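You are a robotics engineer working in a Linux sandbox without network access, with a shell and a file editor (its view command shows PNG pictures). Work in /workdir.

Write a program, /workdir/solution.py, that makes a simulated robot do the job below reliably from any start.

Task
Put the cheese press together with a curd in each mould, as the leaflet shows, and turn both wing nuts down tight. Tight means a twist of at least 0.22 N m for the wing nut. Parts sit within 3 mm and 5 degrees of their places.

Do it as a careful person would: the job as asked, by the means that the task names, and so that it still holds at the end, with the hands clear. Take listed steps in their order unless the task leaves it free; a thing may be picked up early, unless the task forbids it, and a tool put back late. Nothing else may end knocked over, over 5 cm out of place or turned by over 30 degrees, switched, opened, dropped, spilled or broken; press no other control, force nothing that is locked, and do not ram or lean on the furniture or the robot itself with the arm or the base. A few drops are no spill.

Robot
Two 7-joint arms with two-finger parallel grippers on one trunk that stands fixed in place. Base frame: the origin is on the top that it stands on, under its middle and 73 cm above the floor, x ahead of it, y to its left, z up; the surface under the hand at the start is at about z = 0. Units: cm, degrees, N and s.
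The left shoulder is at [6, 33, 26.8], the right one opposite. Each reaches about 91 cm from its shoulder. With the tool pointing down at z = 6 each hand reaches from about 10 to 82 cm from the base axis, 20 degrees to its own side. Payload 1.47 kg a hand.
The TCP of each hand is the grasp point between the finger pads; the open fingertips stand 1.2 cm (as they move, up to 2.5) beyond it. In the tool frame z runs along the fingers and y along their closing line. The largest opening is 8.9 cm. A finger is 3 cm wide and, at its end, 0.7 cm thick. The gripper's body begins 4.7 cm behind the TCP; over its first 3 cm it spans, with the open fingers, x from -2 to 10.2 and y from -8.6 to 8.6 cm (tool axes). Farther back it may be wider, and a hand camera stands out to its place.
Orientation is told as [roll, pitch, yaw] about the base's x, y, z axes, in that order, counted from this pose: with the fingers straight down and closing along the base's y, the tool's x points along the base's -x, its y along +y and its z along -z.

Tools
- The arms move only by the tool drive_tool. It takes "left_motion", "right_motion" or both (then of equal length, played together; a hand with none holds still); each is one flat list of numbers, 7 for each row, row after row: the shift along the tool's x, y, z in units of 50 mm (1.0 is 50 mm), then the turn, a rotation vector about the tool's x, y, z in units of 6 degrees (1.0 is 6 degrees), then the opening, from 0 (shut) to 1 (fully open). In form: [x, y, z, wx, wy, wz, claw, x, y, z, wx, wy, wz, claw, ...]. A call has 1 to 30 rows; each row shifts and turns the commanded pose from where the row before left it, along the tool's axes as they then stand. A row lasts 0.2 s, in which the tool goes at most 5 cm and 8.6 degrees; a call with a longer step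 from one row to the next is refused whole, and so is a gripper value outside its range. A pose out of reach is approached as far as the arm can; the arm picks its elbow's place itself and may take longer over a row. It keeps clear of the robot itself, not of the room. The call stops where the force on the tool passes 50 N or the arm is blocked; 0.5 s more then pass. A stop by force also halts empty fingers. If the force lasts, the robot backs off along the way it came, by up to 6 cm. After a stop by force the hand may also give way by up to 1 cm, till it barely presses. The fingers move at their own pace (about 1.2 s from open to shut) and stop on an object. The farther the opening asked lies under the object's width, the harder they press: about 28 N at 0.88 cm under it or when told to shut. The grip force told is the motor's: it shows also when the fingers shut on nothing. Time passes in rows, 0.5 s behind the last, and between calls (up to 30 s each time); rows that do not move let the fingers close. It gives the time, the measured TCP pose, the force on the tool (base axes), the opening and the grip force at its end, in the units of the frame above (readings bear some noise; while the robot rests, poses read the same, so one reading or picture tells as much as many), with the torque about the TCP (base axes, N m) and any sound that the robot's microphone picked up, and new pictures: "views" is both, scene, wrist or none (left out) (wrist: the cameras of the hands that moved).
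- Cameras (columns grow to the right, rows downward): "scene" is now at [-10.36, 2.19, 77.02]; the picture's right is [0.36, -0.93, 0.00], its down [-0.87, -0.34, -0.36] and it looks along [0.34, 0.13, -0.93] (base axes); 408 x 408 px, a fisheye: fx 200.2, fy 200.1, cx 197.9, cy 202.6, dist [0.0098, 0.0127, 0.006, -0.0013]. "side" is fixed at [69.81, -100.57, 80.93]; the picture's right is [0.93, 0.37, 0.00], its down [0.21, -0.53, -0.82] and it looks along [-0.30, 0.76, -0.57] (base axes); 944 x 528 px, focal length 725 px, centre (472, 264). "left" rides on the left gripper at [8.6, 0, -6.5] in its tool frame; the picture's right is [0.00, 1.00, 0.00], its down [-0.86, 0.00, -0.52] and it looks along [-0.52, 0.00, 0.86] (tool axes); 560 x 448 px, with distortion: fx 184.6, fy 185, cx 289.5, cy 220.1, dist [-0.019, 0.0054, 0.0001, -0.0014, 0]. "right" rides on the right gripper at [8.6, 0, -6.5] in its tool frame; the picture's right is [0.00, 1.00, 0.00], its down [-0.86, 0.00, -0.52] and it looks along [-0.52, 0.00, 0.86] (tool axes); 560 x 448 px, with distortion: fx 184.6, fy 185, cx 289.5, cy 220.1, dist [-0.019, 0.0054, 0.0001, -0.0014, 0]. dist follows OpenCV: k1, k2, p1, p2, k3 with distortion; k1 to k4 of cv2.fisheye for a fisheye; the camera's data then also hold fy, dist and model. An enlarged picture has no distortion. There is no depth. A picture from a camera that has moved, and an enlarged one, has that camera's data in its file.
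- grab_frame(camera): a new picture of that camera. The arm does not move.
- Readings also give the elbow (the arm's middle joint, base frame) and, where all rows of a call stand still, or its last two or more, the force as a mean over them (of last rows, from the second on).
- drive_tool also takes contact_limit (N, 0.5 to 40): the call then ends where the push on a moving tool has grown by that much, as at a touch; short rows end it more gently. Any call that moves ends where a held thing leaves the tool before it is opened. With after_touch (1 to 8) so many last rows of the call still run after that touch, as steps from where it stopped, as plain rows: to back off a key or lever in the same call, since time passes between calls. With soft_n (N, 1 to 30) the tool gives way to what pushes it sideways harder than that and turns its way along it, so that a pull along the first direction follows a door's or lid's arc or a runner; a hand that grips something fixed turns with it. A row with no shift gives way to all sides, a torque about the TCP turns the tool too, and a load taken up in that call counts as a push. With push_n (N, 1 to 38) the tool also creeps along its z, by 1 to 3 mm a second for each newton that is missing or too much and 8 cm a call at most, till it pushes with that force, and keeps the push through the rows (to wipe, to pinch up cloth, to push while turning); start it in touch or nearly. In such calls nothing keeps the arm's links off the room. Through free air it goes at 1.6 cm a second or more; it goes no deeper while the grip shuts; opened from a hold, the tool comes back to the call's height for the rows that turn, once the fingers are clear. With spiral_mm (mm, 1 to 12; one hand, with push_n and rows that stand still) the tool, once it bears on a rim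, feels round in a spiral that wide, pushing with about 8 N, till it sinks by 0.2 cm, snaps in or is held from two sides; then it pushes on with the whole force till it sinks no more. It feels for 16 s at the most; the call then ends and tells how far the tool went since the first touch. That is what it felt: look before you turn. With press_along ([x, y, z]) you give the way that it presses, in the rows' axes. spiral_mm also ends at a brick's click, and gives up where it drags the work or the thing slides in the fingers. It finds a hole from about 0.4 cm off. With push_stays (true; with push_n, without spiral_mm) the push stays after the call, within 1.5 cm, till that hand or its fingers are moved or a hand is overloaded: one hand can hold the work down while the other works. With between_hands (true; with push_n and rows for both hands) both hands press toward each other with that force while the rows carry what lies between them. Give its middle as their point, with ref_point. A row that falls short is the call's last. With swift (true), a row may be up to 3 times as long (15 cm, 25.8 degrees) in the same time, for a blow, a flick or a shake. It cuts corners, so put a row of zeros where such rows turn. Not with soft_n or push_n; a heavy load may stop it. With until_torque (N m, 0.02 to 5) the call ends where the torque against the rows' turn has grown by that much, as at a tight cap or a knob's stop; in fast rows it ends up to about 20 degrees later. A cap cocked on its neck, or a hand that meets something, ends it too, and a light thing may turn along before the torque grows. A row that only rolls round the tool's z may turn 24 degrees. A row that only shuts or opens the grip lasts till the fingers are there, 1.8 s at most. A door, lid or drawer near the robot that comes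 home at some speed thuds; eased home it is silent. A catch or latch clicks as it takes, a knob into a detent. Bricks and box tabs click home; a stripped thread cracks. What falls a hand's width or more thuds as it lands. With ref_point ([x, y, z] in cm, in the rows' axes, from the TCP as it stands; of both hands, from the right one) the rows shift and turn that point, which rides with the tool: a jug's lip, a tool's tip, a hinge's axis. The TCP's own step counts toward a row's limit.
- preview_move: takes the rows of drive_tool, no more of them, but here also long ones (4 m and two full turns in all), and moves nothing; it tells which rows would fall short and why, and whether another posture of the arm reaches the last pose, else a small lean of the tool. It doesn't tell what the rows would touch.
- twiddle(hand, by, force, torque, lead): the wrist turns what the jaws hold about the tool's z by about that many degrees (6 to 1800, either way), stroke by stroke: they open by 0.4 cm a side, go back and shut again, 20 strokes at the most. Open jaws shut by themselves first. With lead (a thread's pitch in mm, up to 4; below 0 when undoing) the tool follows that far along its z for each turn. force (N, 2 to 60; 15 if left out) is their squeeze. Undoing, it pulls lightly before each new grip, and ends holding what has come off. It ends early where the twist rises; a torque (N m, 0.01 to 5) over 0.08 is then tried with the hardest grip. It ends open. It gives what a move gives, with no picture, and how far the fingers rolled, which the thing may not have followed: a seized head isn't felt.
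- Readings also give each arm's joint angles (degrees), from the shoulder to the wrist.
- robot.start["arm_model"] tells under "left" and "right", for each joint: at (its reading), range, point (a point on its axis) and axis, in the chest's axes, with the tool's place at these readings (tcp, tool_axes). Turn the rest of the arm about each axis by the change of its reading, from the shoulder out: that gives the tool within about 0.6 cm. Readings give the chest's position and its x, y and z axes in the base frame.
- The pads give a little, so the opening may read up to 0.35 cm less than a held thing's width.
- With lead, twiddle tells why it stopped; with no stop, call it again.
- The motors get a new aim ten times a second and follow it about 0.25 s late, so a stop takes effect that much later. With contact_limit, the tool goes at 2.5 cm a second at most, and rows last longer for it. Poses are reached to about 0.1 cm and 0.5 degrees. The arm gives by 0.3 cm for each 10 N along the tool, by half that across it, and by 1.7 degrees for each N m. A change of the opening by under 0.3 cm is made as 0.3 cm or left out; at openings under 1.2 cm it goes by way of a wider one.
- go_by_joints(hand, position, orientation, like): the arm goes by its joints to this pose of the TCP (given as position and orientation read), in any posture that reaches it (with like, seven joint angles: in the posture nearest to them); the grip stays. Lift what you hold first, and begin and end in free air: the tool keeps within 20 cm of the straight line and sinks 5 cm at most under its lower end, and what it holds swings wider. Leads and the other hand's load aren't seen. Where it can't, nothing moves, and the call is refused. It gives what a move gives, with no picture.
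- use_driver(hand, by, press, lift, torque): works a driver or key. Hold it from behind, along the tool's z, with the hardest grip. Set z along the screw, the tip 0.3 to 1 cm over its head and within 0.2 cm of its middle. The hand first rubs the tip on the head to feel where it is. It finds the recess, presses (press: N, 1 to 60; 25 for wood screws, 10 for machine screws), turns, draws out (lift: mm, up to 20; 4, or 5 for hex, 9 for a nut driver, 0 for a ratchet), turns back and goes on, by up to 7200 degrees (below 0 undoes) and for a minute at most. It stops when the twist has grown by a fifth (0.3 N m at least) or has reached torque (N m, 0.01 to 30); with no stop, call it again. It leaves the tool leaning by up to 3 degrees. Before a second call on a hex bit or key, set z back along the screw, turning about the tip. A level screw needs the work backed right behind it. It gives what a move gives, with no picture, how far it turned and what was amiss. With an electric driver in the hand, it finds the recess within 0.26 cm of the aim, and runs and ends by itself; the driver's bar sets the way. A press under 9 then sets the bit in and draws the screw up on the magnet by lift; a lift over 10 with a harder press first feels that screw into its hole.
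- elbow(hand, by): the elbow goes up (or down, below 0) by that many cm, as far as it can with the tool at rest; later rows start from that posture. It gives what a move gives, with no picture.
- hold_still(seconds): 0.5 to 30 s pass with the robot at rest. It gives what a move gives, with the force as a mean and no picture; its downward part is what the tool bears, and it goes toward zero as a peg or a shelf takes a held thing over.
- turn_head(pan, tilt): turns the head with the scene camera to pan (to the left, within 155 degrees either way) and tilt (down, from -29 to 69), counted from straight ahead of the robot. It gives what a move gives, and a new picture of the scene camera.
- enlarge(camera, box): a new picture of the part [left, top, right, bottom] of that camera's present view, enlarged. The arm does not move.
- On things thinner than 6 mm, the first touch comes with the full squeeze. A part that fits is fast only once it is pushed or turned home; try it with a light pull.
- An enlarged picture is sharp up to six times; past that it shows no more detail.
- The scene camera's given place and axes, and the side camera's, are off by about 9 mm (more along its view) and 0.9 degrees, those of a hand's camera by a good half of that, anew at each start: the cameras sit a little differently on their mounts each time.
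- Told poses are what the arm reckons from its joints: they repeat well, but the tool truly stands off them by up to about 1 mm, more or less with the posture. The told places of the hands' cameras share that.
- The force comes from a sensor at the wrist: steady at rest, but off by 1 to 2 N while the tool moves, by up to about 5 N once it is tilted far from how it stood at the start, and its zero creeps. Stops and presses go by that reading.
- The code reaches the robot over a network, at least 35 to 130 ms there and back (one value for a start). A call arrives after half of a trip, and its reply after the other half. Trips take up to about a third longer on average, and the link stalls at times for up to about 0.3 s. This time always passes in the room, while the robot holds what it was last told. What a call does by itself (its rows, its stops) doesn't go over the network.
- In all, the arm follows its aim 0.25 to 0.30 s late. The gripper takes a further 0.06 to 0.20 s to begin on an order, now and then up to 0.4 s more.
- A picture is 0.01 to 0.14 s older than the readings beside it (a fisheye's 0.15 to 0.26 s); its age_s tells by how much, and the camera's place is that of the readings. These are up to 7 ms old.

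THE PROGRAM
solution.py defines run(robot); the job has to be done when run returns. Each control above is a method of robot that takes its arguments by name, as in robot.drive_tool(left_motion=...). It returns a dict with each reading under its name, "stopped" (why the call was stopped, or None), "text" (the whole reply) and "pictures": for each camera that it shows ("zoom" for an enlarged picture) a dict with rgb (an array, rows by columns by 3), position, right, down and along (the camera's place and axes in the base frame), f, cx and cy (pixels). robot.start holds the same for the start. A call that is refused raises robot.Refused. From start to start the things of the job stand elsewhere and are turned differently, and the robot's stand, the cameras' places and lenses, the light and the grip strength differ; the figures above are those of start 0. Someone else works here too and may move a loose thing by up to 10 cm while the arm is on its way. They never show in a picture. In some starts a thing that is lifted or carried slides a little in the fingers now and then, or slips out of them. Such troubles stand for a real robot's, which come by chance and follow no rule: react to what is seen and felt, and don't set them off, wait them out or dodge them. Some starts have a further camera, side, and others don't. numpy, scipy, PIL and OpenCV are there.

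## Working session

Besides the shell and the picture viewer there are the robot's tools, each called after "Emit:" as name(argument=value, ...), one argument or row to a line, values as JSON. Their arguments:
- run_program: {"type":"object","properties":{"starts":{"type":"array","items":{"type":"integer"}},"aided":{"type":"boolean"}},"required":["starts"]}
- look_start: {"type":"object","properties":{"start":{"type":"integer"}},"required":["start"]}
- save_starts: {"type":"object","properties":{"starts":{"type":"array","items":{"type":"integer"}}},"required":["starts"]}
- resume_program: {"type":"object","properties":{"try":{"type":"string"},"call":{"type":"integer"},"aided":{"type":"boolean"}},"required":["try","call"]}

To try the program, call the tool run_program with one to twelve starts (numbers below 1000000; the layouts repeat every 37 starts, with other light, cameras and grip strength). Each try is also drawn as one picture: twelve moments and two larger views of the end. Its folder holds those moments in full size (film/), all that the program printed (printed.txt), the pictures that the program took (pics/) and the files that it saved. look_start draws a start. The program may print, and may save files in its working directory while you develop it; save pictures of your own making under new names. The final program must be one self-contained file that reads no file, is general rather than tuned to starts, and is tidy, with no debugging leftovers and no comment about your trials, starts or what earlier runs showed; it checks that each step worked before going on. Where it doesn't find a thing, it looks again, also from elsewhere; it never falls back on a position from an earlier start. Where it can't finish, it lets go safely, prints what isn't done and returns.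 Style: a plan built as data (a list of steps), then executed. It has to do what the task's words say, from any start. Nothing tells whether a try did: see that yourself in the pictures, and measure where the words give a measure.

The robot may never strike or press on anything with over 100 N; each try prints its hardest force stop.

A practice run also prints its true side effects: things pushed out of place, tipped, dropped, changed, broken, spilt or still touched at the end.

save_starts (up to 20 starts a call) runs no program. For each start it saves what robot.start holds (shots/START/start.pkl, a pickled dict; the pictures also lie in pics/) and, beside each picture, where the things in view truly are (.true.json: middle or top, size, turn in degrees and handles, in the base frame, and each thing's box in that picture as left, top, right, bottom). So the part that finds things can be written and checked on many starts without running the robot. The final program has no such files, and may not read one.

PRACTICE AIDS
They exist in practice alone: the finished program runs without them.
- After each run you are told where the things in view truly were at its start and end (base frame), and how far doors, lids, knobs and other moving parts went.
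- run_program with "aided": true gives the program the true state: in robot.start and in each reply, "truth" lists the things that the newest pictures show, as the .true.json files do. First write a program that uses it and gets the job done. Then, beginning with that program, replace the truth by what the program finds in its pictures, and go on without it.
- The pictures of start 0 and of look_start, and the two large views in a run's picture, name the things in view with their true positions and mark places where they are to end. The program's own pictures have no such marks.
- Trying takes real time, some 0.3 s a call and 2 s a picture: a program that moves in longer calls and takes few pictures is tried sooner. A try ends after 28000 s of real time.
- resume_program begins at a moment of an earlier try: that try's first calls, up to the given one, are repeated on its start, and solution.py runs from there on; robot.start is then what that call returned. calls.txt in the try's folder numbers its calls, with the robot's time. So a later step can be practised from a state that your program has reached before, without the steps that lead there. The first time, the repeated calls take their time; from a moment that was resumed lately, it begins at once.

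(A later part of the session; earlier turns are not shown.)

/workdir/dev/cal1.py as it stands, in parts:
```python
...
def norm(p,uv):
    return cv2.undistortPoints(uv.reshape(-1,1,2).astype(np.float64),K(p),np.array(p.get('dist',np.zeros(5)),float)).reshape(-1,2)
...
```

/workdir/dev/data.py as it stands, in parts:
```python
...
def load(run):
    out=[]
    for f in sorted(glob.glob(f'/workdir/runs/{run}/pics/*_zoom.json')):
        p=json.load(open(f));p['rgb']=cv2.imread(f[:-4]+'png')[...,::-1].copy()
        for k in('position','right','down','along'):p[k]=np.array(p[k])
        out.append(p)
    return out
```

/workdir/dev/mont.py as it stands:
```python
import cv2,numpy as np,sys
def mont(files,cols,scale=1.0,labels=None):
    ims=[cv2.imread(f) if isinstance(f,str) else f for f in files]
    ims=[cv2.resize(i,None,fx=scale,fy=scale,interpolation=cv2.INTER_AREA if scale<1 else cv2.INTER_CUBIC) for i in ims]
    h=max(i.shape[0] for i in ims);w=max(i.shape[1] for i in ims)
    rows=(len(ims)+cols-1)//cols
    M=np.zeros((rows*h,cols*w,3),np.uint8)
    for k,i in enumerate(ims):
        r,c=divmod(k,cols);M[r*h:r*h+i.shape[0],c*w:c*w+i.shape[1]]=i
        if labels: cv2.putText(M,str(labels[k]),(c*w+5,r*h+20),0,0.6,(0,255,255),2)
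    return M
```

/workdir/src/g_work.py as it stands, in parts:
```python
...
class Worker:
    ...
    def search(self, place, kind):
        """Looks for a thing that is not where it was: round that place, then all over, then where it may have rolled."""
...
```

```bash
cd /workdir; cat src/f_grasp.py
```

```text
# ---------------------------------------------------------------- choosing a grasp

STANDOFF = 9.0          # how far behind a grasp the hand stops to look
HOVER = 3.2             # how far above its place a held part is lined up
RELEASE_SLACK = 0.45    # how far each finger opens to let go


def raised(frame, height):
    return pose(Z * height) @ frame


def backed(frame, distance):
    return frame @ pose(-Z * distance)


def nearest(arms, place):
    return min(arms, key=lambda arm: np.linalg.norm(place - arm.shoulder))


class Bench:
    """What is known to be on the table."""

    def __init__(self, mat):
        self.mat = Thing(MAT, mat)
        self.fixtures = [Thing(LEAFLET, mat), Thing(MAST, pose()), *(Thing(COLUMN, pose((6, y, 0))) for y in (33, -33))]
        self.things = []

    def loose(self, kind):
        return [thing for thing in self.things if thing.kind is kind and not thing.placed]

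    def missing(self, kind):
        return kind.count - sum(thing.kind is kind for thing in self.things)

    def besides(self, *left_out):
        return [thing for thing in self.things + self.fixtures if thing not in left_out]

    def gap(self, points, room, obstacles):
        """The smallest gap, up to 2 cm, between points that need some room and the obstacles."""
        room = np.broadcast_to(room, points.shape[:-1]).ravel()
        points = points.reshape(-1, 3)
        near_low, near_high = points - room[:, None] - 2, points + room[:, None] + 2
        lowest, highest, smallest = near_low.min(0), near_high.max(0), 2.0
        for thing in obstacles:
            corners = carry(thing.pose, thing.kind.shape.corners)
            low, high = corners.min(0), corners.max(0)
            if (lowest < high).all() and (highest > low).all():
                near = ((near_low < high) & (near_high > low)).all(1)
                smallest = min(smallest, (thing.distance(points[near]) - room[near]).min(initial=2))
        return smallest

    def hand_gap(self, frames, opening, obstacles):
        """The same for the hand in some poses; below zero also if it would touch the mat or the table."""
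        _, points, room = hand_model(round(opening, 1))
        points = np.array([carry(frame, points) for frame in frames])
        if (points[0, :, 2] - room - floor_under(self.mat, points[0])).min() < 0.07:
            return -1.0
        return self.gap(points, room, obstacles)

    def free_spots(self, thing, near):
        """Upright poses on the mat with room all round, the ones nearest a place first."""
        shape, others, spots = thing.kind.shape, self.besides(thing), []
        needed, wanted, angles = (2, 5, (0, 90)) if thing.kind.long else (5, 12, (0,))
        around = circle(needed, 0.5)
        for x, y, angle in itertools.product(np.arange(-38, 39, 2.0), np.arange(-13.5, 14, 1.5), angles):
            spot = self.mat.pose @ pose((x, y, MAT_TOP), turn(Z * angle))
            if (floor_under(self.mat, carry(spot, np.r_[0.9 * shape.corners, around])).all()
                    and self.gap(carry(spot, np.r_[shape.probes[1], around]), 0, others) > 1):
                open_air = min(other.distance(spot[None, :3, 3] + Z)[0] for other in others)
                spots.append((np.linalg.norm(spot[:3, 3] - near) - 3 * min(open_air, wanted), spot))
        chosen = []
        for _, spot in sorted(spots, key=lambda entry: entry[0]):
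            if all(np.linalg.norm(spot[:3, 3] - other[:3, 3]) > 7 for other in chosen):
                chosen.append(spot)
        return chosen[:3]


@dataclass
class Goal:
    """Where a part is to go."""
    pose: np.ndarray
    rise: float = 6.0       # it comes down from this far above
    drop: float = 0.6       # it may be let go this far above
    lean: float = 62.0      # the hand may lean this far
    turns: tuple = ()       # the ways in which it may be turned there, if not just those onto itself
    final: bool = False     # it is the part's place in the press


def standing(kind, spot):
    """The goal of standing on a spot, facing any way. A squat part may be let go tilted, as it rocks upright."""
    corners = kind.shape.corners
    foot = corners[corners[:, 2] < 0.05, 1].max()
    axis = spin(kind.pinches[0].frame)[:3, 1]
    rim = pose(np.cross(axis, Z) * foot)
    tilted = rim @ spin(axis * 30) @ inverse(rim)
    turns = [spin(Z * angle) for angle in range(0, 360, 180 if kind.long else 15)]
    squat = foot > 0.65 * kind.shape.middle[2] and not kind.long
    return Goal(spot, turns=(*turns, *(one @ tilted for one in turns if squat)))


@dataclass
class Grasp:
    cost: float
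    arm: Arm
    thing: Thing
    pinch: Pinch
    hold: np.ndarray        # the part's pose in the tool frame
    opening: float
    taken: np.ndarray       # the turn onto itself by which the part's pose is counted when it is taken...
    put: np.ndarray         # ... and the turn of the goal by which it is put down
    drop: float
    origin: np.ndarray = None   # where the tool took it

    @property
    def tool(self):
        """The tool's pose when it closes on the part."""
        return self.thing.pose @ unrolling(self.thing.pose, self.pinch.askew) @ self.taken @ inverse(self.hold)


@functools.cache
def holds(kind):
    """The ways to hold a part, cheapest first: (cost, pinch, the tool's pose in the part's frame)."""
    found = []
    for rank, pinch in enumerate(kind.pinches):
        for pitch in {sign * pitch for pitch in pinch.pitches for sign in (-1, 1)}:
            asides = (0, -pinch.aside, pinch.aside) if 30 < abs(pitch) <= 120 else (0,)
            for (order, depth), about, aside in itertools.product(enumerate(pinch.depths), (0, 180)[:2 - kind.round], asides):
                tool = (pose(pinch.middle) @ spin(pinch.frame) @ spin(Z * about) @ spin(Y * pitch)
                        @ pose(axes=DOWN) @ pose((aside, 0, depth - fingertip(pinch.width))))
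                if kind.shape.distance(carry(tool, hand_model(round(pinch.width + 0.3, 1))[1])).min() > -0.04:
                    found.append((2 * rank + 0.06 * abs(pitch) + 0.6 * order + 0.5 * abs(aside), pinch, tool))
    return sorted(found, key=lambda entry: entry[0])


def symmetries(kind, frame):
    """The turns of a part onto itself that are worth trying, if it stands so."""
    level = heading(frame[2, :2]) if kind.round and lean(frame) > 2 else 0
    any_way = kind.round and lean(frame) < 60
    turns = [spin(Z * (level + angle)) for angle in range(0, 360, 15 if any_way else 180)]
    if kind.flips and lean(frame) > 45:
        turns += [one @ turned_over(kind) for one in turns]
    return turns


def unrolling(frame, limit):
    """The turn about its z, up to a limit, that makes a lying part's x level."""
    roll = wrap(2 * heading((frame[2, 1], frame[2, 0]))) / 2 if 45 < lean(frame) < 135 else 0
    return spin(-Z * np.clip(roll, -limit, limit))


def posture_cost(arm, tool):
    distance, *_, tilt_x, tilt_y, twist = arm.coordinates(tool)
    folded = max(0, 25 - arm.coordinates(backed(tool, 24.7))[0])
    return 0.03 * np.hypot(tilt_x, tilt_y) + 0.6 * (twist / 150) ** 4 + (max(0, distance - 40) / 16) ** 2 + (folded / 6) ** 2


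def ways_to_take(bench, arms, thing, pinch, tool):
    """For each arm, the ways in which it can close on a part with this hold: (cost, symmetry, opening)."""
    ways, others = {arm: [] for arm in arms}, bench.besides(thing)
    if pinch.scoops and pinch.askew and np.ptp(floor_under(bench.mat, carry(thing.pose, thing.kind.shape.corners))):
        return ways     # over the mat's edge it would roll away from the fingers
    for symmetry in symmetries(thing.kind, thing.pose):
        at = thing.pose @ unrolling(thing.pose, pinch.askew) @ symmetry @ tool
        able = [arm for arm in arms if lean(at) > 118 and arm.may_reach(at) and arm.may_reach(backed(at, STANDOFF))]
        if not able or bench.hand_gap([at], pinch.width, others) < 0.05:
            continue
        for slack in (0.9, 0.5):
            opening = min(pinch.width + 2 * slack, FULL_OPENING)
            approach = [backed(at, distance) for distance in (0, 1.2, 3, 6, STANDOFF)]
            gap = bench.hand_gap(approach, opening, others)
            if gap > 0.15 and bench.hand_gap(approach[:2], opening, [thing]) > 0.1:
                # Cloths and other clutter lie beside the mat, so the hand keeps to it where it can.
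                off_mat = max(0, MAT.shape.distance(carry(inverse(bench.mat.pose), backed(at, 2)[:3, 3]) * [1, 1, 0]))
                cost = 2 * max(0, 1.2 - gap) + 0.9 - slack + 2 * abs(at[2, 1]) + 0.4 * off_mat
                for arm in able:
                    ways[arm].append((cost + posture_cost(arm, at), symmetry, opening))
                break
    return ways


def ways_to_put(bench, arms, thing, pinch, tool, goal):
    """For each arm, the ways in which it can leave a part at a goal: (cost, symmetry, drop)."""
    ways, others = {arm: [] for arm in arms}, bench.besides(thing)
    opening = min(pinch.width + 2 * RELEASE_SLACK, FULL_OPENING)
    for symmetry in goal.turns or symmetries(thing.kind, goal.pose):
        at = goal.pose @ symmetry @ tool
        able = [arm for arm in arms if lean(at) > 180 - goal.lean and arm.may_reach(at) and arm.may_reach(raised(at, goal.rise))]
        if not able or bench.hand_gap([raised(at, goal.drop)], opening, others) < 0.12:
            continue
        drop = next((drop for drop in np.r_[np.arange(0, goal.drop, 0.15), goal.drop]
                     if all(bench.hand_gap([raised(at, drop)], width, others) > 0.12 for width in (pinch.width, opening))), None)
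        if drop is not None:
            gap = bench.hand_gap([raised(at, drop + up) for up in (1.2, 3, 5, 7.5, 10, 13)], opening, others)
            for arm in able if gap > 0.2 else ():
                cost = posture_cost(arm, at) + 2 * max(0, 1.2 - gap) + 1.5 * drop / (goal.drop + 0.1)
                ways[arm].append((cost + 30 * (1 - abs(symmetry[2, 2])), symmetry, drop))
    return ways


def on_its_side(kind, spot, bearing, roll=0):
    """A part laid on a spot, with its top toward a bearing."""
    frame = pose(spot[:3, 3], turn(Z * (bearing + 90)) @ turn(X * 90) @ turn(Z * roll)) @ pose(-kind.shape.middle)
    return raised(frame, spot[2, 3] - carry(frame, kind.shape.corners)[:, 2].min())


def grasps(bench, arms, thing, goal):
    """Grasps that bring a thing to a goal without a collision, cheapest first."""
    found = []
    for base_cost, pinch, tool in holds(thing.kind):
        found.sort(key=lambda grasp: grasp.cost)
        while found and found[0].cost < base_cost + 2.5:
            yield found.pop(0)
        if goal.final and pinch.makeshift:
            continue
        takes = ways_to_take(bench, arms, thing, pinch, tool)
        able = [arm for arm in arms if takes[arm]]
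        puts = ways_to_put(bench, able, thing, pinch, tool, goal) if able else {}
        for arm in able:
            pairs = []
            for (take_cost, taken, opening), (put_cost, put, drop) in itertools.product(takes[arm], puts[arm]):
                twist = wrap(heading((thing.pose @ taken)[:3, 1]) - heading((goal.pose @ put)[:3, 1]))
                pairs.append(Grasp(base_cost + take_cost + put_cost + abs(twist) / 400, arm, thing, pinch,
                                   inverse(tool), opening, taken, put, drop))
            found += sorted(pairs, key=lambda grasp: grasp.cost)[:12:4]
    yield from sorted(found, key=lambda grasp: grasp.cost)


def can_move(bench, arms, thing, goal, supposed, frame):
    """Whether a hand could bring a thing to a goal, if it or another thing lay in this pose."""
    present, supposed.pose = supposed.pose, frame
    found = any(grasps(bench, arms, thing, goal))
    supposed.pose = present
    return found


def waypoints(bench, arms, spots):
    """(thing, goal) pairs that lay a thing on a free spot so that it can be stood up, or else a nut so that it rolls flat."""
    for (thing, spot), aside in itertools.product(spots, (45, -45, 0, 90, -90)):
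        arm = nearest(arms, spot[:3, 3])
        laid = on_its_side(thing.kind, spot, heading(arm.shoulder - spot[:3, 3]) + aside)
        if not thing.kind.long and can_move(bench, [arm], thing, standing(thing.kind, spot), thing, laid):
            yield thing, Goal(laid, drop=0.15 if thing.kind is NUT else 0.6)
    for roll, (thing, spot), bearing in itertools.product((35, -35, 55, -55), spots, (180, 90, -90, 0)):
        if thing.kind is NUT and abs(thing.pose[2, 0]) > 0.4:
            yield thing, Goal(on_its_side(NUT, spot, bearing, roll), drop=0.3)


def clearings(bench, arms, things, goal):
    """(neighbour, goal) pairs that set a loose neighbour a little aside, so that one of these things can be taken."""
    for distance, thing, other in itertools.product((2, 4), things, bench.things):
        body = carry(other.pose, other.kind.shape.probes[2])
        if other.placed or other is thing or lean(other.pose) > 2 or thing.distance(body).min() > 3:
            continue
        for shift in circle(distance, 0, count=12):
            frame = pose(shift) @ other.pose
            if (floor_under(bench.mat, frame[:3, 3] + circle(2.5, 0)).all() and frame[2, 3] > MAT_TOP / 2
                    and bench.gap(body + shift, 0, bench.besides(other)) > 0.8 and can_move(bench, arms, thing, goal, other, frame)):
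                yield other, Goal(frame)


def pushes(bench, arms, thing, goal):
    """Ways to push a thing into the open with the shut fingers: (cost, arm, the tool's first pose, its last)."""
    kind, others = thing.kind, bench.besides(thing)
    body = carry(thing.pose, np.r_[kind.shape.corners, kind.shape.probes[2]])
    on_mat = body[:, 2].min() > MAT_TOP / 2
    bearings = heading(thing.pose[:3, 0]) + np.array([0, 180]) if kind.long else np.arange(0, 360, 15)
    for bearing, distance in itertools.product(bearings, (4, 9, 14, 19) if kind.long else (4,)):
        along, across = (turn(Z * bearing) @ axis for axis in (X, Y))
        past_edge = (np.abs(carry(inverse(bench.mat.pose), body + distance * along))[:, :2] - MAT_HALF).max(1)
        room = -past_edge.max() if on_mat else past_edge.min()
        gap = bench.gap(body + np.outer((distance / 2, distance), along)[:, None], 0, others)
        if kind.long:
            pushed = pose(distance * along) @ thing.pose
            fit = room > -3 and gap > -0.2 and can_move(bench, arms, thing, replace(goal, final=False), thing, pushed)
        else:
            fit = room > 0 and gap > 0.2 and past_edge.mean() < 8
        if not fit:
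            continue
        behind = thing.middle + along * (((body - thing.middle) @ along).min() - 1.4)
        track = behind + np.outer(np.linspace(0, distance + 0.75, 2 + distance), along)
        swept = track + np.outer((1.6, -1.6), across)[:, None] - 0.8 * along
        track[:, 2] = max(floor_under(bench.mat, swept).max() + 0.2, body[:, 2].max() - 1.2) + fingertip(0)
        steadiness = min(np.ptp(body @ across) / np.ptp(body @ along), 3)
        for arm, side in itertools.product(arms, (-90, 90)):
            frames = [pose(place, turn(Z * (bearing + side)) @ DOWN) for place in track]
            down = [raised(frames[0], height) for height in (3, 6, STANDOFF)]
            if (arm.may_reach(frames[0]) and arm.may_reach(frames[-1]) and bench.hand_gap(frames + down, 0, others) > 0.1
                    and bench.hand_gap(frames[:1] + down, 0, [thing]) > 0.1):
                cost = posture_cost(arm, frames[0]) + distance / 4 - min(room, 3) - gap - 0.5 * steadiness
                yield cost, arm, frames[0], frames[-1]
```

```bash
cd /workdir; sed -n 411,632p runs/042_start19/out.txt | grep -v "  detect\|  stop stopped in row.*changed" | sed 's/  */ /g' | cut -c1-175 | grep -v " seat \| recheck washer\| recheck press" | head -120
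```

```text
1325.2 #901 ===== 18
1355.7 #917 base [ 0.04 0.1 -0.04 0. -0. 0.07] 0.87 457
1355.7 #917 things [('wing nut', [51.7, -40.2, 1.0], 85)]
1355.7 #918 nudge right [ 51.73 -40.19 0.96] [ 49.11 -40.19 3.63] [ 53.86 -40.19 3.63]
1391.3 #941 base [ 0. 0.02 -0.03 0. -0. 0.04] 0.83 462
1391.3 #941 things [('wing nut', [53.8, -39.9, 0.9], 91)]
1391.3 #941 ===== r941
1391.3 #942 grasp right wing nut 14.82 [48.62 -8.12 2.47 -0.02 1.2 9.17] [ 40.55 2.4 3.44 -60. -0.12 -92.28] [-1.4 -0. 1.6] 6.40 0.15
1399.7 #946 refit wing nut [-0.01 -0.06 0.1 -1.44 -1.62 0.4 ] 0.91 0.98 97
1407.2 #949 surface True -0.12 [-0.1 0.2 0.8]
1410.1 #951 gripped False 4.48 27.7 [0. 0. 1.1] [ 0.04 -0.01 -0.02]
1413.9 #955 hold [ 0.04 0.15 0.05 0.46 -0.56 -0.2 ] 0.88 0.99 98 4.48 27.5
1419.3 #959 hold [-0.02 0.01 0.01 0.29 -0.08 0.05] 0.91 0.99 98 4.48 27.6
1420.7 #961 stop stopped in row 9 (right hand): the arm was blocked (hand on something 
1423.2 #961 lower True 1.52 [0.1 0.2 0.6] [ 0.16 0. -0.11]
1427.3 #964 ===== r964
1427.3 #965 grasp right wing nut 0.22 [40.52 1.43 3.82 0. -0. 72.37] [ 37.37 37.22 21.17 -0. 0. -37.44] [0. 0. 2.82] 6.40 0.00
1432.5 #969 refit base [-0.05 -0.18 0. 0. -0. -0.05] 0.68 0.86 11
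1436.8 #973 refit wing nut [-0.61 -0.2 0.01 -0. -0. -3.38] 0.91 0.97 102
1443.9 #976 gripped False 4.56 23.8 [0. 0. 1.2] [ 0.03 -0.03 -0.02]
1447.7 #980 hold [ 0.05 0.11 0.06 0.01 -0.83 -0.02] 0.90 0.99 98 4.56 23.3
1452.5 #984 hold [-0.01 0.01 0.02 0.05 -0.05 -0.07] 0.92 0.99 98 4.56 24.2
1452.5 #984 refit base [-0.1 -0.03 0. 0. -0. -0.03] 0.51 0.76 6
1457.5 #986 lower False -0.32 [ 0.1 -0.2 0.4] [ 0.07 -0.02 -0.02]
1462.5 #991 judge wing nut [-0.13 -0.06 0. 0. -0. -0.17] 0.22 0.19 101
1462.5 #991 judge wing nut [-0.2 0.21 0.23 -3.92 -5.8 0.16] 0.30 0.12 102
1477.0 #999 judge wing nut [-0.16 -0.1 0. -0. 0. -0.46] 0.20 0.18 289
1477.0 #999 judge wing nut [-0.16 -0.04 0.25 -5. -7.19 4.72] 0.22 0.15 283
1477.0 #999 TROUBLE wing nut 2 is not to be seen in its place 
1477.0 #999 ===== t999
1501.9 #1017 base [-0.05 -0.72 0.04 -0. -0. -2.79] 0.81 818
1501.9 #1017 things []
1606.8 #1095 base [-0.02 -0. 0.06 -0. -0. 0.02] 0.80 1183
1606.8 #1095 recheck wing nut True 0.72 0.98 379
1606.8 #1095 things []
1629.8 #1111 things []
1662.3 #1130 things []
1691.1 #1148 base [ 0.18 0.11 0. 0. 0. -0.09] 0.45 458
1691.1 #1148 things []
1717.7 #1165 base [ 0.16 0.11 -0.03 0. 0. 0.11] 0.77 450
1717.7 #1165 things []
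1745.2 #1183 things []
1772.5 #1200 things []
1772.5 #1200 TROUBLE no wing nut is to be seen 
1772.5 #1200 ===== t1200
1808.3 #1221 base [-0.13 -0.13 0.07 -0. -0. -0.12] 0.84 771
1808.3 #1221 things []
1923.0 #1301 base [-0.03 0.01 0.06 -0. -0. 0.03] 0.81 1233
1923.0 #1301 recheck wing nut True 0.62 0.95 294
1923.0 #1301 things []
1946.5 #1317 base [ 0.16 -0.08 -0.02 0. -0. 0.34] 0.82 612
1946.5 #1317 things []
1984.0 #1337 things []
2013.1 #1355 base [-0.01 0.19 0.01 0. 0. -0.53] 0.56 420
2013.1 #1355 things []
2040.6 #1372 base [-0.03 0.04 -0.03 0. -0. 0.19] 0.81 437
2040.6 #1372 things []
2070.1 #1391 things []
2097.6 #1408 things []
2097.6 #1408 TROUBLE no wing nut is to be seen 
2097.6 #1408 ===== t1408
2128.8 #1428 base [-0.07 -0.14 0.05 0. -0. -0.01] 0.84 875
2128.8 #1428 things []
2235.4 #1506 base [-0.06 -0.02 0.06 -0. -0. 0. ] 0.82 961
2235.4 #1506 recheck wing nut True 0.66 0.98 399
2235.4 #1506 things [('wing nut', [38.6, -10.9, 4.5], 90)]
2273.7 #1522 base [ 0.1 0.03 0.02 -0. -0. -0.03] 0.87 598
2273.7 #1522 things []
2379.8 #1600 base [-0.01 -0.05 0.04 0. -0. 0.01] 0.84 842
2379.8 #1600 recheck wing nut True 0.40 0.90 374
2379.8 #1600 things [('wing nut', [38.6, -10.9, 4.5], 90)]
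2379.8 #1600 TROUBLE no hand can take the wing nut 
2379.8 #1600 ===== t1600
2420.7 #1617 base [ 0.12 0.04 0.02 -0. -0. -0.01] 0.78 493
2420.7 #1617 things []
2527.8 #1695 base [ 0.21 -0.2 0.06 -0. -0. 0.04] 0.64 749
2527.8 #1695 recheck wing nut True 0.39 0.78 304
2527.8 #1695 things [('wing nut', [38.6, -10.9, 4.5], 90), ('washer', [6.3, 6.8, 13.2], 34)]
2527.8 #1695 TROUBLE no hand can take the wing nut 
2527.8 #1695 ===== t1695
2546.4 #1700 grasp left washer 12.28 [ 26.02 -91.22 15.41 -5.9 -21.5 123.57] [ 33.35 -27.53 19.54 -13.83 3.86 101.94] [0.06 0. 2.59] 4.60 0.45
2551.3 #1704 refit base [-0.28 -0.61 0. -0. 0. 0.12] 0.87 0.92 36
2556.5 #1708 refit washer [ -0.21 -0.34 -0.03 -12.75 -4.12 1.95] 0.26 0.04 57
2556.5 #1708 TROUBLE the washer is no longer where it was 
2556.5 #1708 ===== t1708
```

```bash
cd /workdir; sed -n 955,1002p runs/042_start19/calls.txt | cut -c1-330; ls runs/042_start19/ov_09[5-9]*; cat dev/ovs.py
```

```text
955 1414.0 s enlarge
956 1414.3 s preview_move
957 1418.2 s drive_tool
958 1419.3 s hold_still
959 1419.5 s enlarge
960 1420.7 s drive_tool
961 1423.2 s drive_tool
962 1424.5 s drive_tool
963 1426.0 s drive_tool
964 1427.3 s drive_tool
965 1427.5 s preview_move
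966 1427.6 s preview_move
967 1431.3 s drive_tool
968 1432.5 s hold_still
969 1432.6 s enlarge
970 1432.9 s preview_move
971 1435.6 s drive_tool
972 1436.8 s hold_still
973 1437.0 s enlarge
974 1439.0 s drive_tool
975 1442.4 s drive_tool
976 1443.9 s drive_tool
977 1445.2 s drive_tool
978 1446.5 s drive_tool
979 1447.7 s hold_still
980 1447.8 s enlarge
981 1448.1 s preview_move
982 1451.4 s drive_tool
983 1452.5 s hold_still
984 1452.7 s enlarge
985 1454.1 s drive_tool
986 1457.5 s drive_tool
987 1458.5 s drive_tool
988 1460.0 s drive_tool
989 1461.3 s drive_tool
990 1462.5 s hold_still
991 1462.6 s enlarge
992 1463.0 s preview_move
993 1467.7 s drive_tool
994 1468.8 s hold_still
995 1469.0 s enlarge
996 1469.2 s preview_move
997 1475.8 s drive_tool
998 1477.0 s hold_still
999 1477.1 s enlarge
1000 1479.1 s hold_still
1001 1479.2 s preview_move
1002 1486.0 s drive_tool
runs/042_start19/ov_0955.jpg
runs/042_start19/ov_0959.jpg
runs/042_start19/ov_0969.jpg
runs/042_start19/ov_0973.jpg
runs/042_start19/ov_0980.jpg
runs/042_start19/ov_0984.jpg
runs/042_start19/ov_0991.jpg
runs/042_start19/ov_0999.jpg
import sys,glob,cv2;sys.path.insert(0,'/workdir/dev')
from mont import mont
# usage: ovs.py cols scale run:call,call ...
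cols=int(sys.argv[1]);sc=float(sys.argv[2]);F=[];L=[]
for a in sys.argv[3:]:
    r,c=a.split(':');fs=sorted(glob.glob(f'/workdir/runs/{r}/ov_*.jpg'))
    if '-' in c: lo,hi=map(int,c.split('-'));fs=[f for f in fs if lo<=int(f[-8:-4])<=hi]
    else: fs=[f for f in fs if int(f[-8:-4]) in map(int,c.split(','))]
    F+=fs;L+=[r[:3]+'_'+r.split('start')[-1]+' '+f[-8:-4] for f in fs]
cv2.imwrite('/tmp/m.jpg',mont(F,cols,sc,L),[1,88])
```

```bash
cd /workdir; python3 dev/ovs.py 4 0.7 042_start19:955-999; echo
```

```text
(no output)
```

View /tmp/m.jpg

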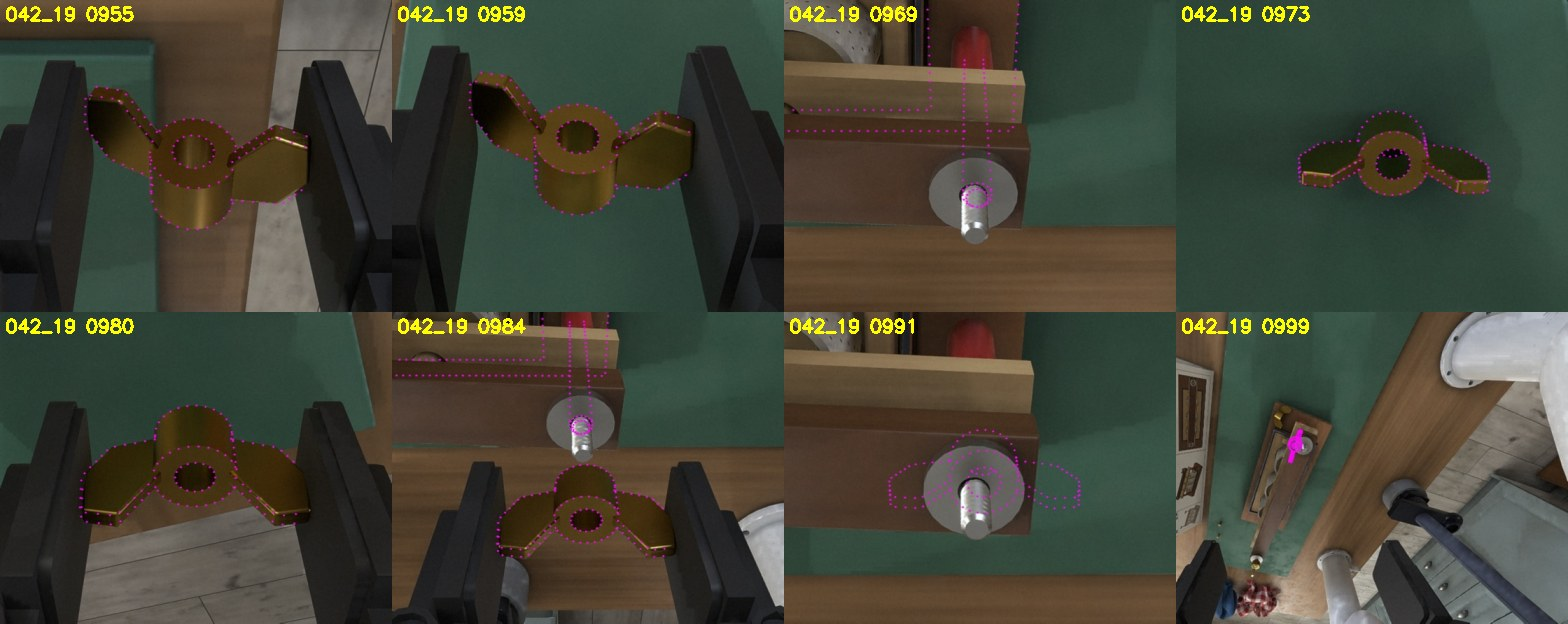

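```bash
cd /workdir; grep -n "blocked" runs/042_start19/printed.txt runs/042_start19/out.txt | cut -c1-400 | head; grep -l "blocked" runs/04*/out.txt runs/03*/out.txt; cat dev/offs.py; ls dev; python3 - <<'E'
import pickle,numpy as np
np.set_printoptions(precision=2,suppress=True,linewidth=200)
d=pickle.load(open('runs/042_start19/state_r964.pkl','rb'));print(d['key'])
for n,p,pl in d['things']: print(n,p[:3,3],pl)
print(d['arms'][1]['aim'])
import glob
s=pickle.load(open(sorted(glob.glob('shots/*/start.pkl'))[0],'rb'))
print(s['arm_model']['right'])
E
```

```text
runs/042_start19/out.txt:430:1420.7 #961   stop stopped in row 9 (right hand): the arm was blocked (hand on something 
runs/042_start19/out.txt
runs/034_start16/out.txt
runs/038_start22/out.txt
import sys,glob;sys.path.insert(0,'/workdir/dev')
exec(compile(open('/workdir/solution.py').read(),'solution.py','exec'))
def note(*a): print(*[f'{x:.2f}' if isinstance(x,(float,np.floating)) else x for x in a])
class R: pass
def load_state(path):
    s=int(path.split('start')[1].split('/')[0])%37
    r=R();r.start=pickle.load(open(f'/workdir/shots/{s}/start.pkl','rb'));w=restore(r,pickle.load(open(path,'rb')))
    for a in w.arms: a.reaches=lambda *way,a=a: all(map(a.may_reach,way))
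    w.park=lambda a:None
    return w
bias.py
build.sh
cal0.py
cal1.py
col.py
crop.py
data.py
det.py
devcam.py
dims.py
e1.py
e2.py
e3.py
explib.py
hl.py
hooks.py
lg.sh
m2.py
m3.py
m4.py
mc.py
mcbar.py
meas.py
mont.py
nuthead.py
off.py
offs.py
old
ov.py
ovs.py
peek.py
plan_test.py
r1.py
r10.py
r11.py
r12.py
r13.py
r14.py
r2.py
r3.py
r4.py
r5.py
r6.py
r7.py
r8.py
r9.py
recan.py
recan2.py
reg.py
replay.py
sm.sh
sub.py
tr.py
truth.py
[ -5.8  -37.3  -31.9  118.5  -18.7   94.2   56.5  -77.8  -89.7   92.6  124.6   33.    69.4   81.7   24.55  59.15  37.98  47.09 -31.05  13.79 142.73]
base [35.81  3.8   1.  ] True
pan [35.89  3.82  3.1 ] True
guide bar [35.81  3.86 11.55] True
press bar [35.93  3.66 15.3 ] True
mould [36.17  3.58  3.5 ] True
mould [36.05 10.24  3.5 ] True
mould [36.01 -3.16  3.5 ] True
curd [36.35  3.56  3.9 ] True
curd [36.03 10.02  3.9 ] True
curd [36.06 -3.07  3.9 ] True
plunger [36.05 10.39  8.1 ] True
plunger [36.14  3.61  8.1 ] True
plunger [36.04 -3.24  8.1 ] True
spacer [35.92 18.03  3.55] True
spacer [ 35.66 -10.37   3.55] True
washer [35.91 17.97 17.1 ] True
mould holder [36.04  3.71  3.5 ] True
washer [ 35.76 -10.31  17.1 ] True
wing nut [35.84 17.99 18.35] True
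wing nut [ 46.51 -31.99   1.  ] False
[[ -0.03  -1.     0.    47.16]
 [ -0.51   0.01  -0.86 -31.04]
 [  0.86  -0.02  -0.51  13.8 ]
 [  0.     0.     0.     1.  ]]
{'at': [64.15, -29.57, -25.2, 119.72, -12.15, 87.51, -137.58], 'range': [[-175.0, 175.0], [-116.0, 118.0], [-175.0, 175.0], [-3.0, 181.0], [-175.0, 175.0], [-95.0, 178.0], [-175.0, 175.0]], 'point': [[6.0, -33.0, 0.0], [6.0, -33.0, 0.0], [-0.3, -46.01, 25.49], [3.51, -43.27, 27.83], [30.11, -21.17, 33.91], [30.11, -21.17, 33.91], [35.72, -16.04, 24.22]], 'axis': [[0.0, 0.0, 1.0], [-0.9, 0.4359, 0.0], [-0.2152, -0.4442, 0.8697], [-0.6528, 0.7278, 0.2102], [0.7374, 0.674, -0.0434], [-0.6747, 0.7381, -0.0002], [0.0002, -0.0001, -1.0]], 'slides': [False, False, False, False, False, False, False], 'tcp': [35.72, -16.04, 9.24], 'tool_axes': [[-1.0, -0.0002, -0.0002], [-0.0002, 1.0, -0.0001], [0.0002, -0.0001, -1.0]]}
```

```bash
cd /workdir; cat > dev/fk.py <<'E'
import pickle,glob,numpy as np
from scipy.spatial.transform import Rotation as Ro
np.set_printoptions(precision=2,suppress=True,linewidth=200)
M=pickle.load(open('/workdir/shots/0/start.pkl','rb'))['arm_model']
def fk(side,q):
    m=M[side];T=np.eye(4);pts=[]
    for a,at,p,ax in zip(q,m['at'],m['point'],m['axis']):
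        p=np.array(p);pts.append((T@np.r_[p,1])[:3]+[0,0,26.8])
        R=Ro.from_rotvec(np.radians(a-at)*np.array(ax)/np.linalg.norm(ax)).as_matrix();S=np.eye(4);S[:3,:3]=R;S[:3,3]=p-R@p;T=T@S
    pts.append((T@np.r_[m['tcp'],1])[:3]+[0,0,26.8]);return np.array(pts)
if __name__=='__main__':
    d=pickle.load(open('runs/042_start19/state_r964.pkl','rb'));print(fk('right',d['key'][7:14]))
E
python3 dev/fk.py; grep -n -B6 -A3 "blocked" runs/034_start16/out.txt runs/038_start22/out.txt | sed 's/  */ /g' | cut -c1-220
```

```text
[[  6.   -33.    26.8 ]
 [  6.   -33.    26.8 ]
 [ -0.2   -4.36  26.96]
 [  4.92  -3.25  26.72]
 [ 39.51  -9.14  25.19]
 [ 39.51  -9.14  25.19]
 [ 47.03 -18.13  21.4 ]
 [ 47.07 -31.04  13.81]]
runs/034_start16/out.txt-142- 255.3 #223 preview left hand would fall short: row 9, 10, 11, 12 (row 9: the arm would meet the other arm; short by 4.1 cm and 3.0 degrees; another posture of the arm re
runs/034_start16/out.txt-143- 255.3 #224 preview left hand would fall short: row 11 (row 11: the arm would meet the other arm; short by 5.8 cm and 0.0 degrees; another posture of the arm reaches the 
runs/034_start16/out.txt-144- 255.3 #225 preview left hand would fall short: row 11 (row 11: the arm would meet the other arm; short by 4.7 cm and 0.0 degrees; another posture of the arm reaches the 
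runs/034_start16/out.txt-145- 255.3 #226 preview left hand would fall short: row 11 (row 11: the arm would meet the other arm; short by 4.9 cm and 0.0 degrees; another posture of the arm reaches the 
runs/034_start16/out.txt-146- 255.3 #227 grasp left mould 9.50 [ 52.27 -82.61 5.21 -3.39 46.04 -93.18] [ 19.15 -6.87 5.19 32.95 -1.79 -86.24] [-3.08 0. 3.54] 7.60 0.30
runs/034_start16/out.txt-147- 276.4 #231 refit mould [-0.08 0.07 -0.01 -0.05 0.07 0.01] 0.95 0.99 98
runs/034_start16/out.txt:148: 278.4 #233 stop stopped in row 13 (left hand): the arm was blocked (forearm on somethi
runs/034_start16/out.txt-149- 284.1 #234 TROUBLE the fingers met something beside the mould 
runs/034_start16/out.txt-150- 284.1 #234 ===== t234
runs/034_start16/out.txt-151- 313.3 #251 base [ 0.3 0.36 -0.01 0. -0. -1.47] 0.86 856
--
runs/038_start22/out.txt-249- 883.3 #628 refit wing nut [-0.01 0.02 -0.02 1.59 -0.21 -0.35] 0.94 0.99 97
runs/038_start22/out.txt-250- 888.3 #631 stop stopped in row 6 (right hand): the force on the tool changed by as muc
runs/038_start22/out.txt-251- 890.0 #631 surface True -0.05 [-0.4 0. 0.7]
runs/038_start22/out.txt-252- 892.7 #633 gripped False 4.46 27.5 [-0.5 -0.2 0.5] [ 0.04 -0.06 -0.02]
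runs/038_start22/out.txt-253- 896.1 #637 hold [ 0.08 0.08 -0.07 -0.16 -1.02 0.26] 0.94 0.92 98 4.46 27.8
runs/038_start22/out.txt-254- 900.1 #641 hold [ 0.06 0.01 -0.05 0.09 -0.03 0.21] 0.94 0.99 98 4.46 27.2
runs/038_start22/out.txt:255: 901.2 #643 stop stopped in row 11 (right hand): the arm was blocked (hand on something
runs/038_start22/out.txt-256- 903.9 #643 lower True 1.05 [-1.5 -0.9 -1.9] [-0.04 -0.12 0.23]
runs/038_start22/out.txt-257- 907.6 #646 ===== r646
runs/038_start22/out.txt-258- 907.6 #647 grasp right wing nut 0.23 [40.06 -0.27 3.82 0. -0. 75.24] [ 34.47 30.94 21.17 -0. 0. -30.92] [0. 0. 2.82] 6.40 0.00
```

```bash
cd /workdir; python3 - <<'E'
import glob,re,collections,numpy as np
L=collections.defaultdict(list);B=collections.defaultdict(list)
for f in sorted(glob.glob('runs/042_*/out.txt')+glob.glob('runs/038_*/out.txt')):
    kind=None;last=None
    for l in open(f):
        m=re.search(r'#\d+ grasp (left|right) ([a-z ]+) \d',l)
        if m: kind=m[2]
        m=re.search(r' lower (True|False) (\S+)',l)
        if m: last=(m[1],float(m[2]))
        if ' judge ' in l and last: L[kind].append(last);last=None
        m=re.search(r'refit base \[.*\] (\S+) (\S+) (\d+)',l)
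        if m: B[kind].append((float(m[1]),int(m[3])))
for k,v in L.items(): print(k,len(v),'untouched',sum(t=='False' for t,_ in v),np.percentile([x for t,x in v],[0,5,50,95,100]).round(2))
for k,v in B.items():
    v=np.array(v);print(k,len(v),'support',np.percentile(v[:,0],[0,2,5,20,50]).round(2),'count',np.percentile(v[:,1],[0,5,50,95]))
E
```

```text
pan 24 untouched 6 [-0.15 -0.13 -0.02  0.44  0.46]
mould holder 22 untouched 0 [0.02 0.02 0.1  0.23 0.24]
mould 69 untouched 32 [-0.2  -0.17 -0.08  0.02  0.08]
curd 69 untouched 69 [-0.06 -0.04  0.01  0.07  0.1 ]
plunger 69 untouched 69 [-0.49 -0.29 -0.23 -0.18 -0.15]
spacer 46 untouched 46 [-0.08 -0.05  0.02  0.08  0.09]
guide bar 20 untouched 3 [-0.15 -0.05  0.03  0.13  0.14]
press bar 20 untouched 19 [-0.2  -0.19 -0.15 -0.09 -0.07]
washer 40 untouched 40 [-1.26 -0.87  0.02  0.09  0.09]
wing nut 39 untouched 3 [-0.32 -0.16  0.01  0.13  0.15]
pan 66 support [0.08 0.08 0.09 0.91 0.96] count [ 26.   28.5 241.  251. ]
spacer 100 support [0.8  0.82 0.84 0.88 0.9 ] count [ 41.   45.   78.  126.3]
guide bar 47 support [0.   0.   0.   0.   0.86] count [  0.    0.  216.  270.4]
press bar 43 support [0.   0.   0.85 0.89 0.92] count [  0.   58.2 122.  248. ]
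washer 89 support [0.11 0.43 0.8  0.87 0.93] count [ 6.   7.  17.  27.6]
wing nut 92 support [0.51 0.71 0.82 0.86 0.9 ] count [ 6.  6.  8. 13.]
mould holder 11 support [0.36 0.46 0.6  0.86 0.88] count [ 99. 104. 138. 170.]
mould 33 support [0.57 0.58 0.68 0.83 0.89] count [ 36.   46.2  85.  185.2]
plunger 33 support [0.66 0.67 0.67 0.71 0.77] count [127.  130.8 205.  252.4]
```

```bash
cd /workdir; grep -h "detect base\| level \|  base \|refit base\|TROUBLE" runs/042_start34/out.txt | sed 's/  */ /g' | cut -c1-170 | head -30; cat dev/replay.py; cat dev/reg.py; grep -h "   base " runs/042_*/out.txt runs/038_*/out.txt | grep -v start34 | awk '{print $(NF-1), $NF}' | sort -n | head -40 | tr '\n' ';'
```

```text
 109.0 #84 detect base (0.57 n2104 [35 -1 1] 0) (0.56 n2171 [36 4 1] 1) (0.45 n2074 [35 -5 1] 0) (0.35 n1913 [36 10 1] 1)
 109.0 #84 level left [35.62 -0.81 1.3 ] [0.38 0.55 0.39]
 109.0 #84 level right [35.49 -0.63 0.96] [ 0.5 -0.05 0. ]
 109.0 #84 base [ 0.01 0.03 -0.02 0. -0. 0.1 ] 0.65 2104
 150.5 #92 refit base [ 0.06 -0.04 0.13 -0. 0. 0.06] 0.62 0.93 249
 180.0 #107 TROUBLE the left hand did not get there: stopped in row 4 (left hand): the force on the tool passed its limit at 50 N (the readings are from after the stop); 
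 207.1 #123 refit base [ 0.01 -0. -0. 0. -0. -0.13] 0.08 0.77 250
 223.6 #131 TROUBLE the fingers met something beside the pan 
 247.0 #148 base [ 0.15 0.41 -0.01 0. -0. -2.47] 0.13 1280
 261.7 #153 refit base [ 0.02 0.04 -0.01 0. 0. -0.03] 0.08 0.76 251
 267.3 #157 TROUBLE the pan has shifted 
 275.0 #163 refit base [ 0.02 -0.01 -0. 0. 0. -0.02] 0.09 0.76 251
 283.2 #167 TROUBLE the pan has shifted 
 293.4 #173 refit base [-0.01 0.01 -0.01 0. -0. -0.14] 0.08 0.76 250
 298.9 #177 TROUBLE the pan has shifted 
 306.7 #183 refit base [-0.06 -0.04 -0.01 0. 0. -0.11] 0.09 0.76 251
 312.2 #187 TROUBLE the pan has shifted 
 319.9 #193 refit base [-0.03 -0.04 -0.01 0. -0. -0.11] 0.10 0.77 251
 333.6 #201 TROUBLE the left hand did not get there: stopped in row 3 (left hand): the held thing left the tool; the commanded pose is now the measured one 
 354.8 #219 base [ 0.15 0.11 -0.02 -0. -0. -0.02] 0.12 1176
 368.5 #224 refit base [ 0.08 0.01 -0. 0. -0. -0.03] 0.09 0.76 250
 374.1 #228 TROUBLE the pan has shifted 
 381.8 #234 refit base [ 0.02 -0.01 -0.01 0. -0. -0.06] 0.09 0.77 251
 397.4 #243 TROUBLE the left hand did not get there: stopped in row 3 (left hand): the held thing left the tool; the commanded pose is now the measured one 
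 418.5 #261 base [ 0.01 0.16 -0.01 -0. -0. -0.21] 0.12 1306
 446.6 #278 base [-0.19 0.2 0.01 -0. -0. 0.73] 0.12 1212
 446.6 #278 TROUBLE no hand can take the pan 
 476.1 #296 base [-0.16 0.27 0.01 -0. -0. 0.48] 0.12 977
 488.1 #301 refit base [ 0.01 -0.03 0.01 -0. 0. -0.09] 0.10 0.77 251
 511.1 #316 TROUBLE the pan is not as it should be between the fingers 
exec(open('/workdir/dev/offs.py').read())
import json,resource
def rss(): return resource.getrusage(resource.RUSAGE_SELF).ru_maxrss//1024
@functools.cache
def sides(run): return max((pickle.load(open(f,'rb')).get('sides',{}) for f in glob.glob(f'/workdir/runs/{run}/state_*.pkl')),key=len)
def views_of(run,first,last,w=None,opening=8.9):
    V=[]
    files=sorted(glob.glob(f'/workdir/runs/{run}/pics/*_zoom.json'),key=lambda f:int(f.split('/')[-1].split('_')[0]))
    for (k,cam),f in zip(sorted(sides(run).items()),files):
        if first<=k<=last:
            f=f[:-5]
            c=json.load(open(f+'.json'));c['rgb']=cv2.imread(f+'.png')[...,::-1].copy();side=1 if cam=='left' else -1
            v=View(c,w.arms[side<0].correction if w else np.eye(4),side);v.hand=[(hand_model(opening)[0],v.tool,.12)];v.call=k;V.append(v)
    return V
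def survey_of(run):
    w=load_state(f'/workdir/runs/{run}/state_00.pkl');return w,[v for v in views_of(run,0,_N[0],w) if v.focal>250]
def feats(view):
    rgb=cv2.GaussianBlur(view.rgb,(0,0),0.8).astype(np.float32);green=is_green(rgb)
    mat=np.median(rgb[green],axis=0) if green.mean()>0.01 else rgb.mean()*np.array([0.5,0.72,0.6])
    logs=np.log((rgb+4)/(mat+4));return np.stack([logs[...,0]-logs[...,1],logs[...,2]-logs[...,1],logs[...,1]],-1)
exec(open('/workdir/dev/replay.py').read())
def note(*a): pass
LOG=[]
def DEBUG(kind,rated,g): pass
for run in sys.argv[1:]:
    t=time.time();w,V=survey_of(run);b=w.bench;old=[x for x in b.things if x.kind is not BASE]
    b.things=[w.built['base']];w.update(V,b.mat.pose[:3,3]-4*X,(30,57))
    new=[x for x in b.things if x.kind is not BASE];out=[]
    for x in new:
        m=[o for o in old if o.kind is x.kind and np.linalg.norm(o.middle-x.middle)<0.4 and abs(lean(o.pose)-lean(x.pose))<10]
        if not m: out.append(('NEW',x.kind.name,x.middle.round(1).tolist(),round(lean(x.pose))))
        else: old.remove(m[0])
    tr=sorted((round(examine(x.kind,x.pose,V,b.besides(x),reach=0.4).trust,2),x.kind.name) for x in new)[:3]
    print(run,len(V),len(new),out,[('LOST',o.kind.name,o.middle.round(1).tolist(),round(lean(o.pose))) for o in old],tr,round(time.time()-t),flush=True)
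0.12 1176;0.12 1212;0.12 1306;0.12 977;0.13 1280;0.14 1372;0.16 1271;0.25 151;0.26 153;0.26 157;0.28 104;0.28 156;0.28 160;0.28 162;0.28 165;0.30 86;0.31 784;0.31 98;0.32 91;0.32 96;0.34 818;0.37 45;0.37 729;0.38 196;0.38 809;0.38 87;0.39 1561;0.39 750;0.39 798;0.41 1237;0.41 1267;0.41 1278;0.41 1678;0.42 1196;0.42 816;0.42 867;0.43 1219;0.43 1285;0.43 1285;0.43 811;
```

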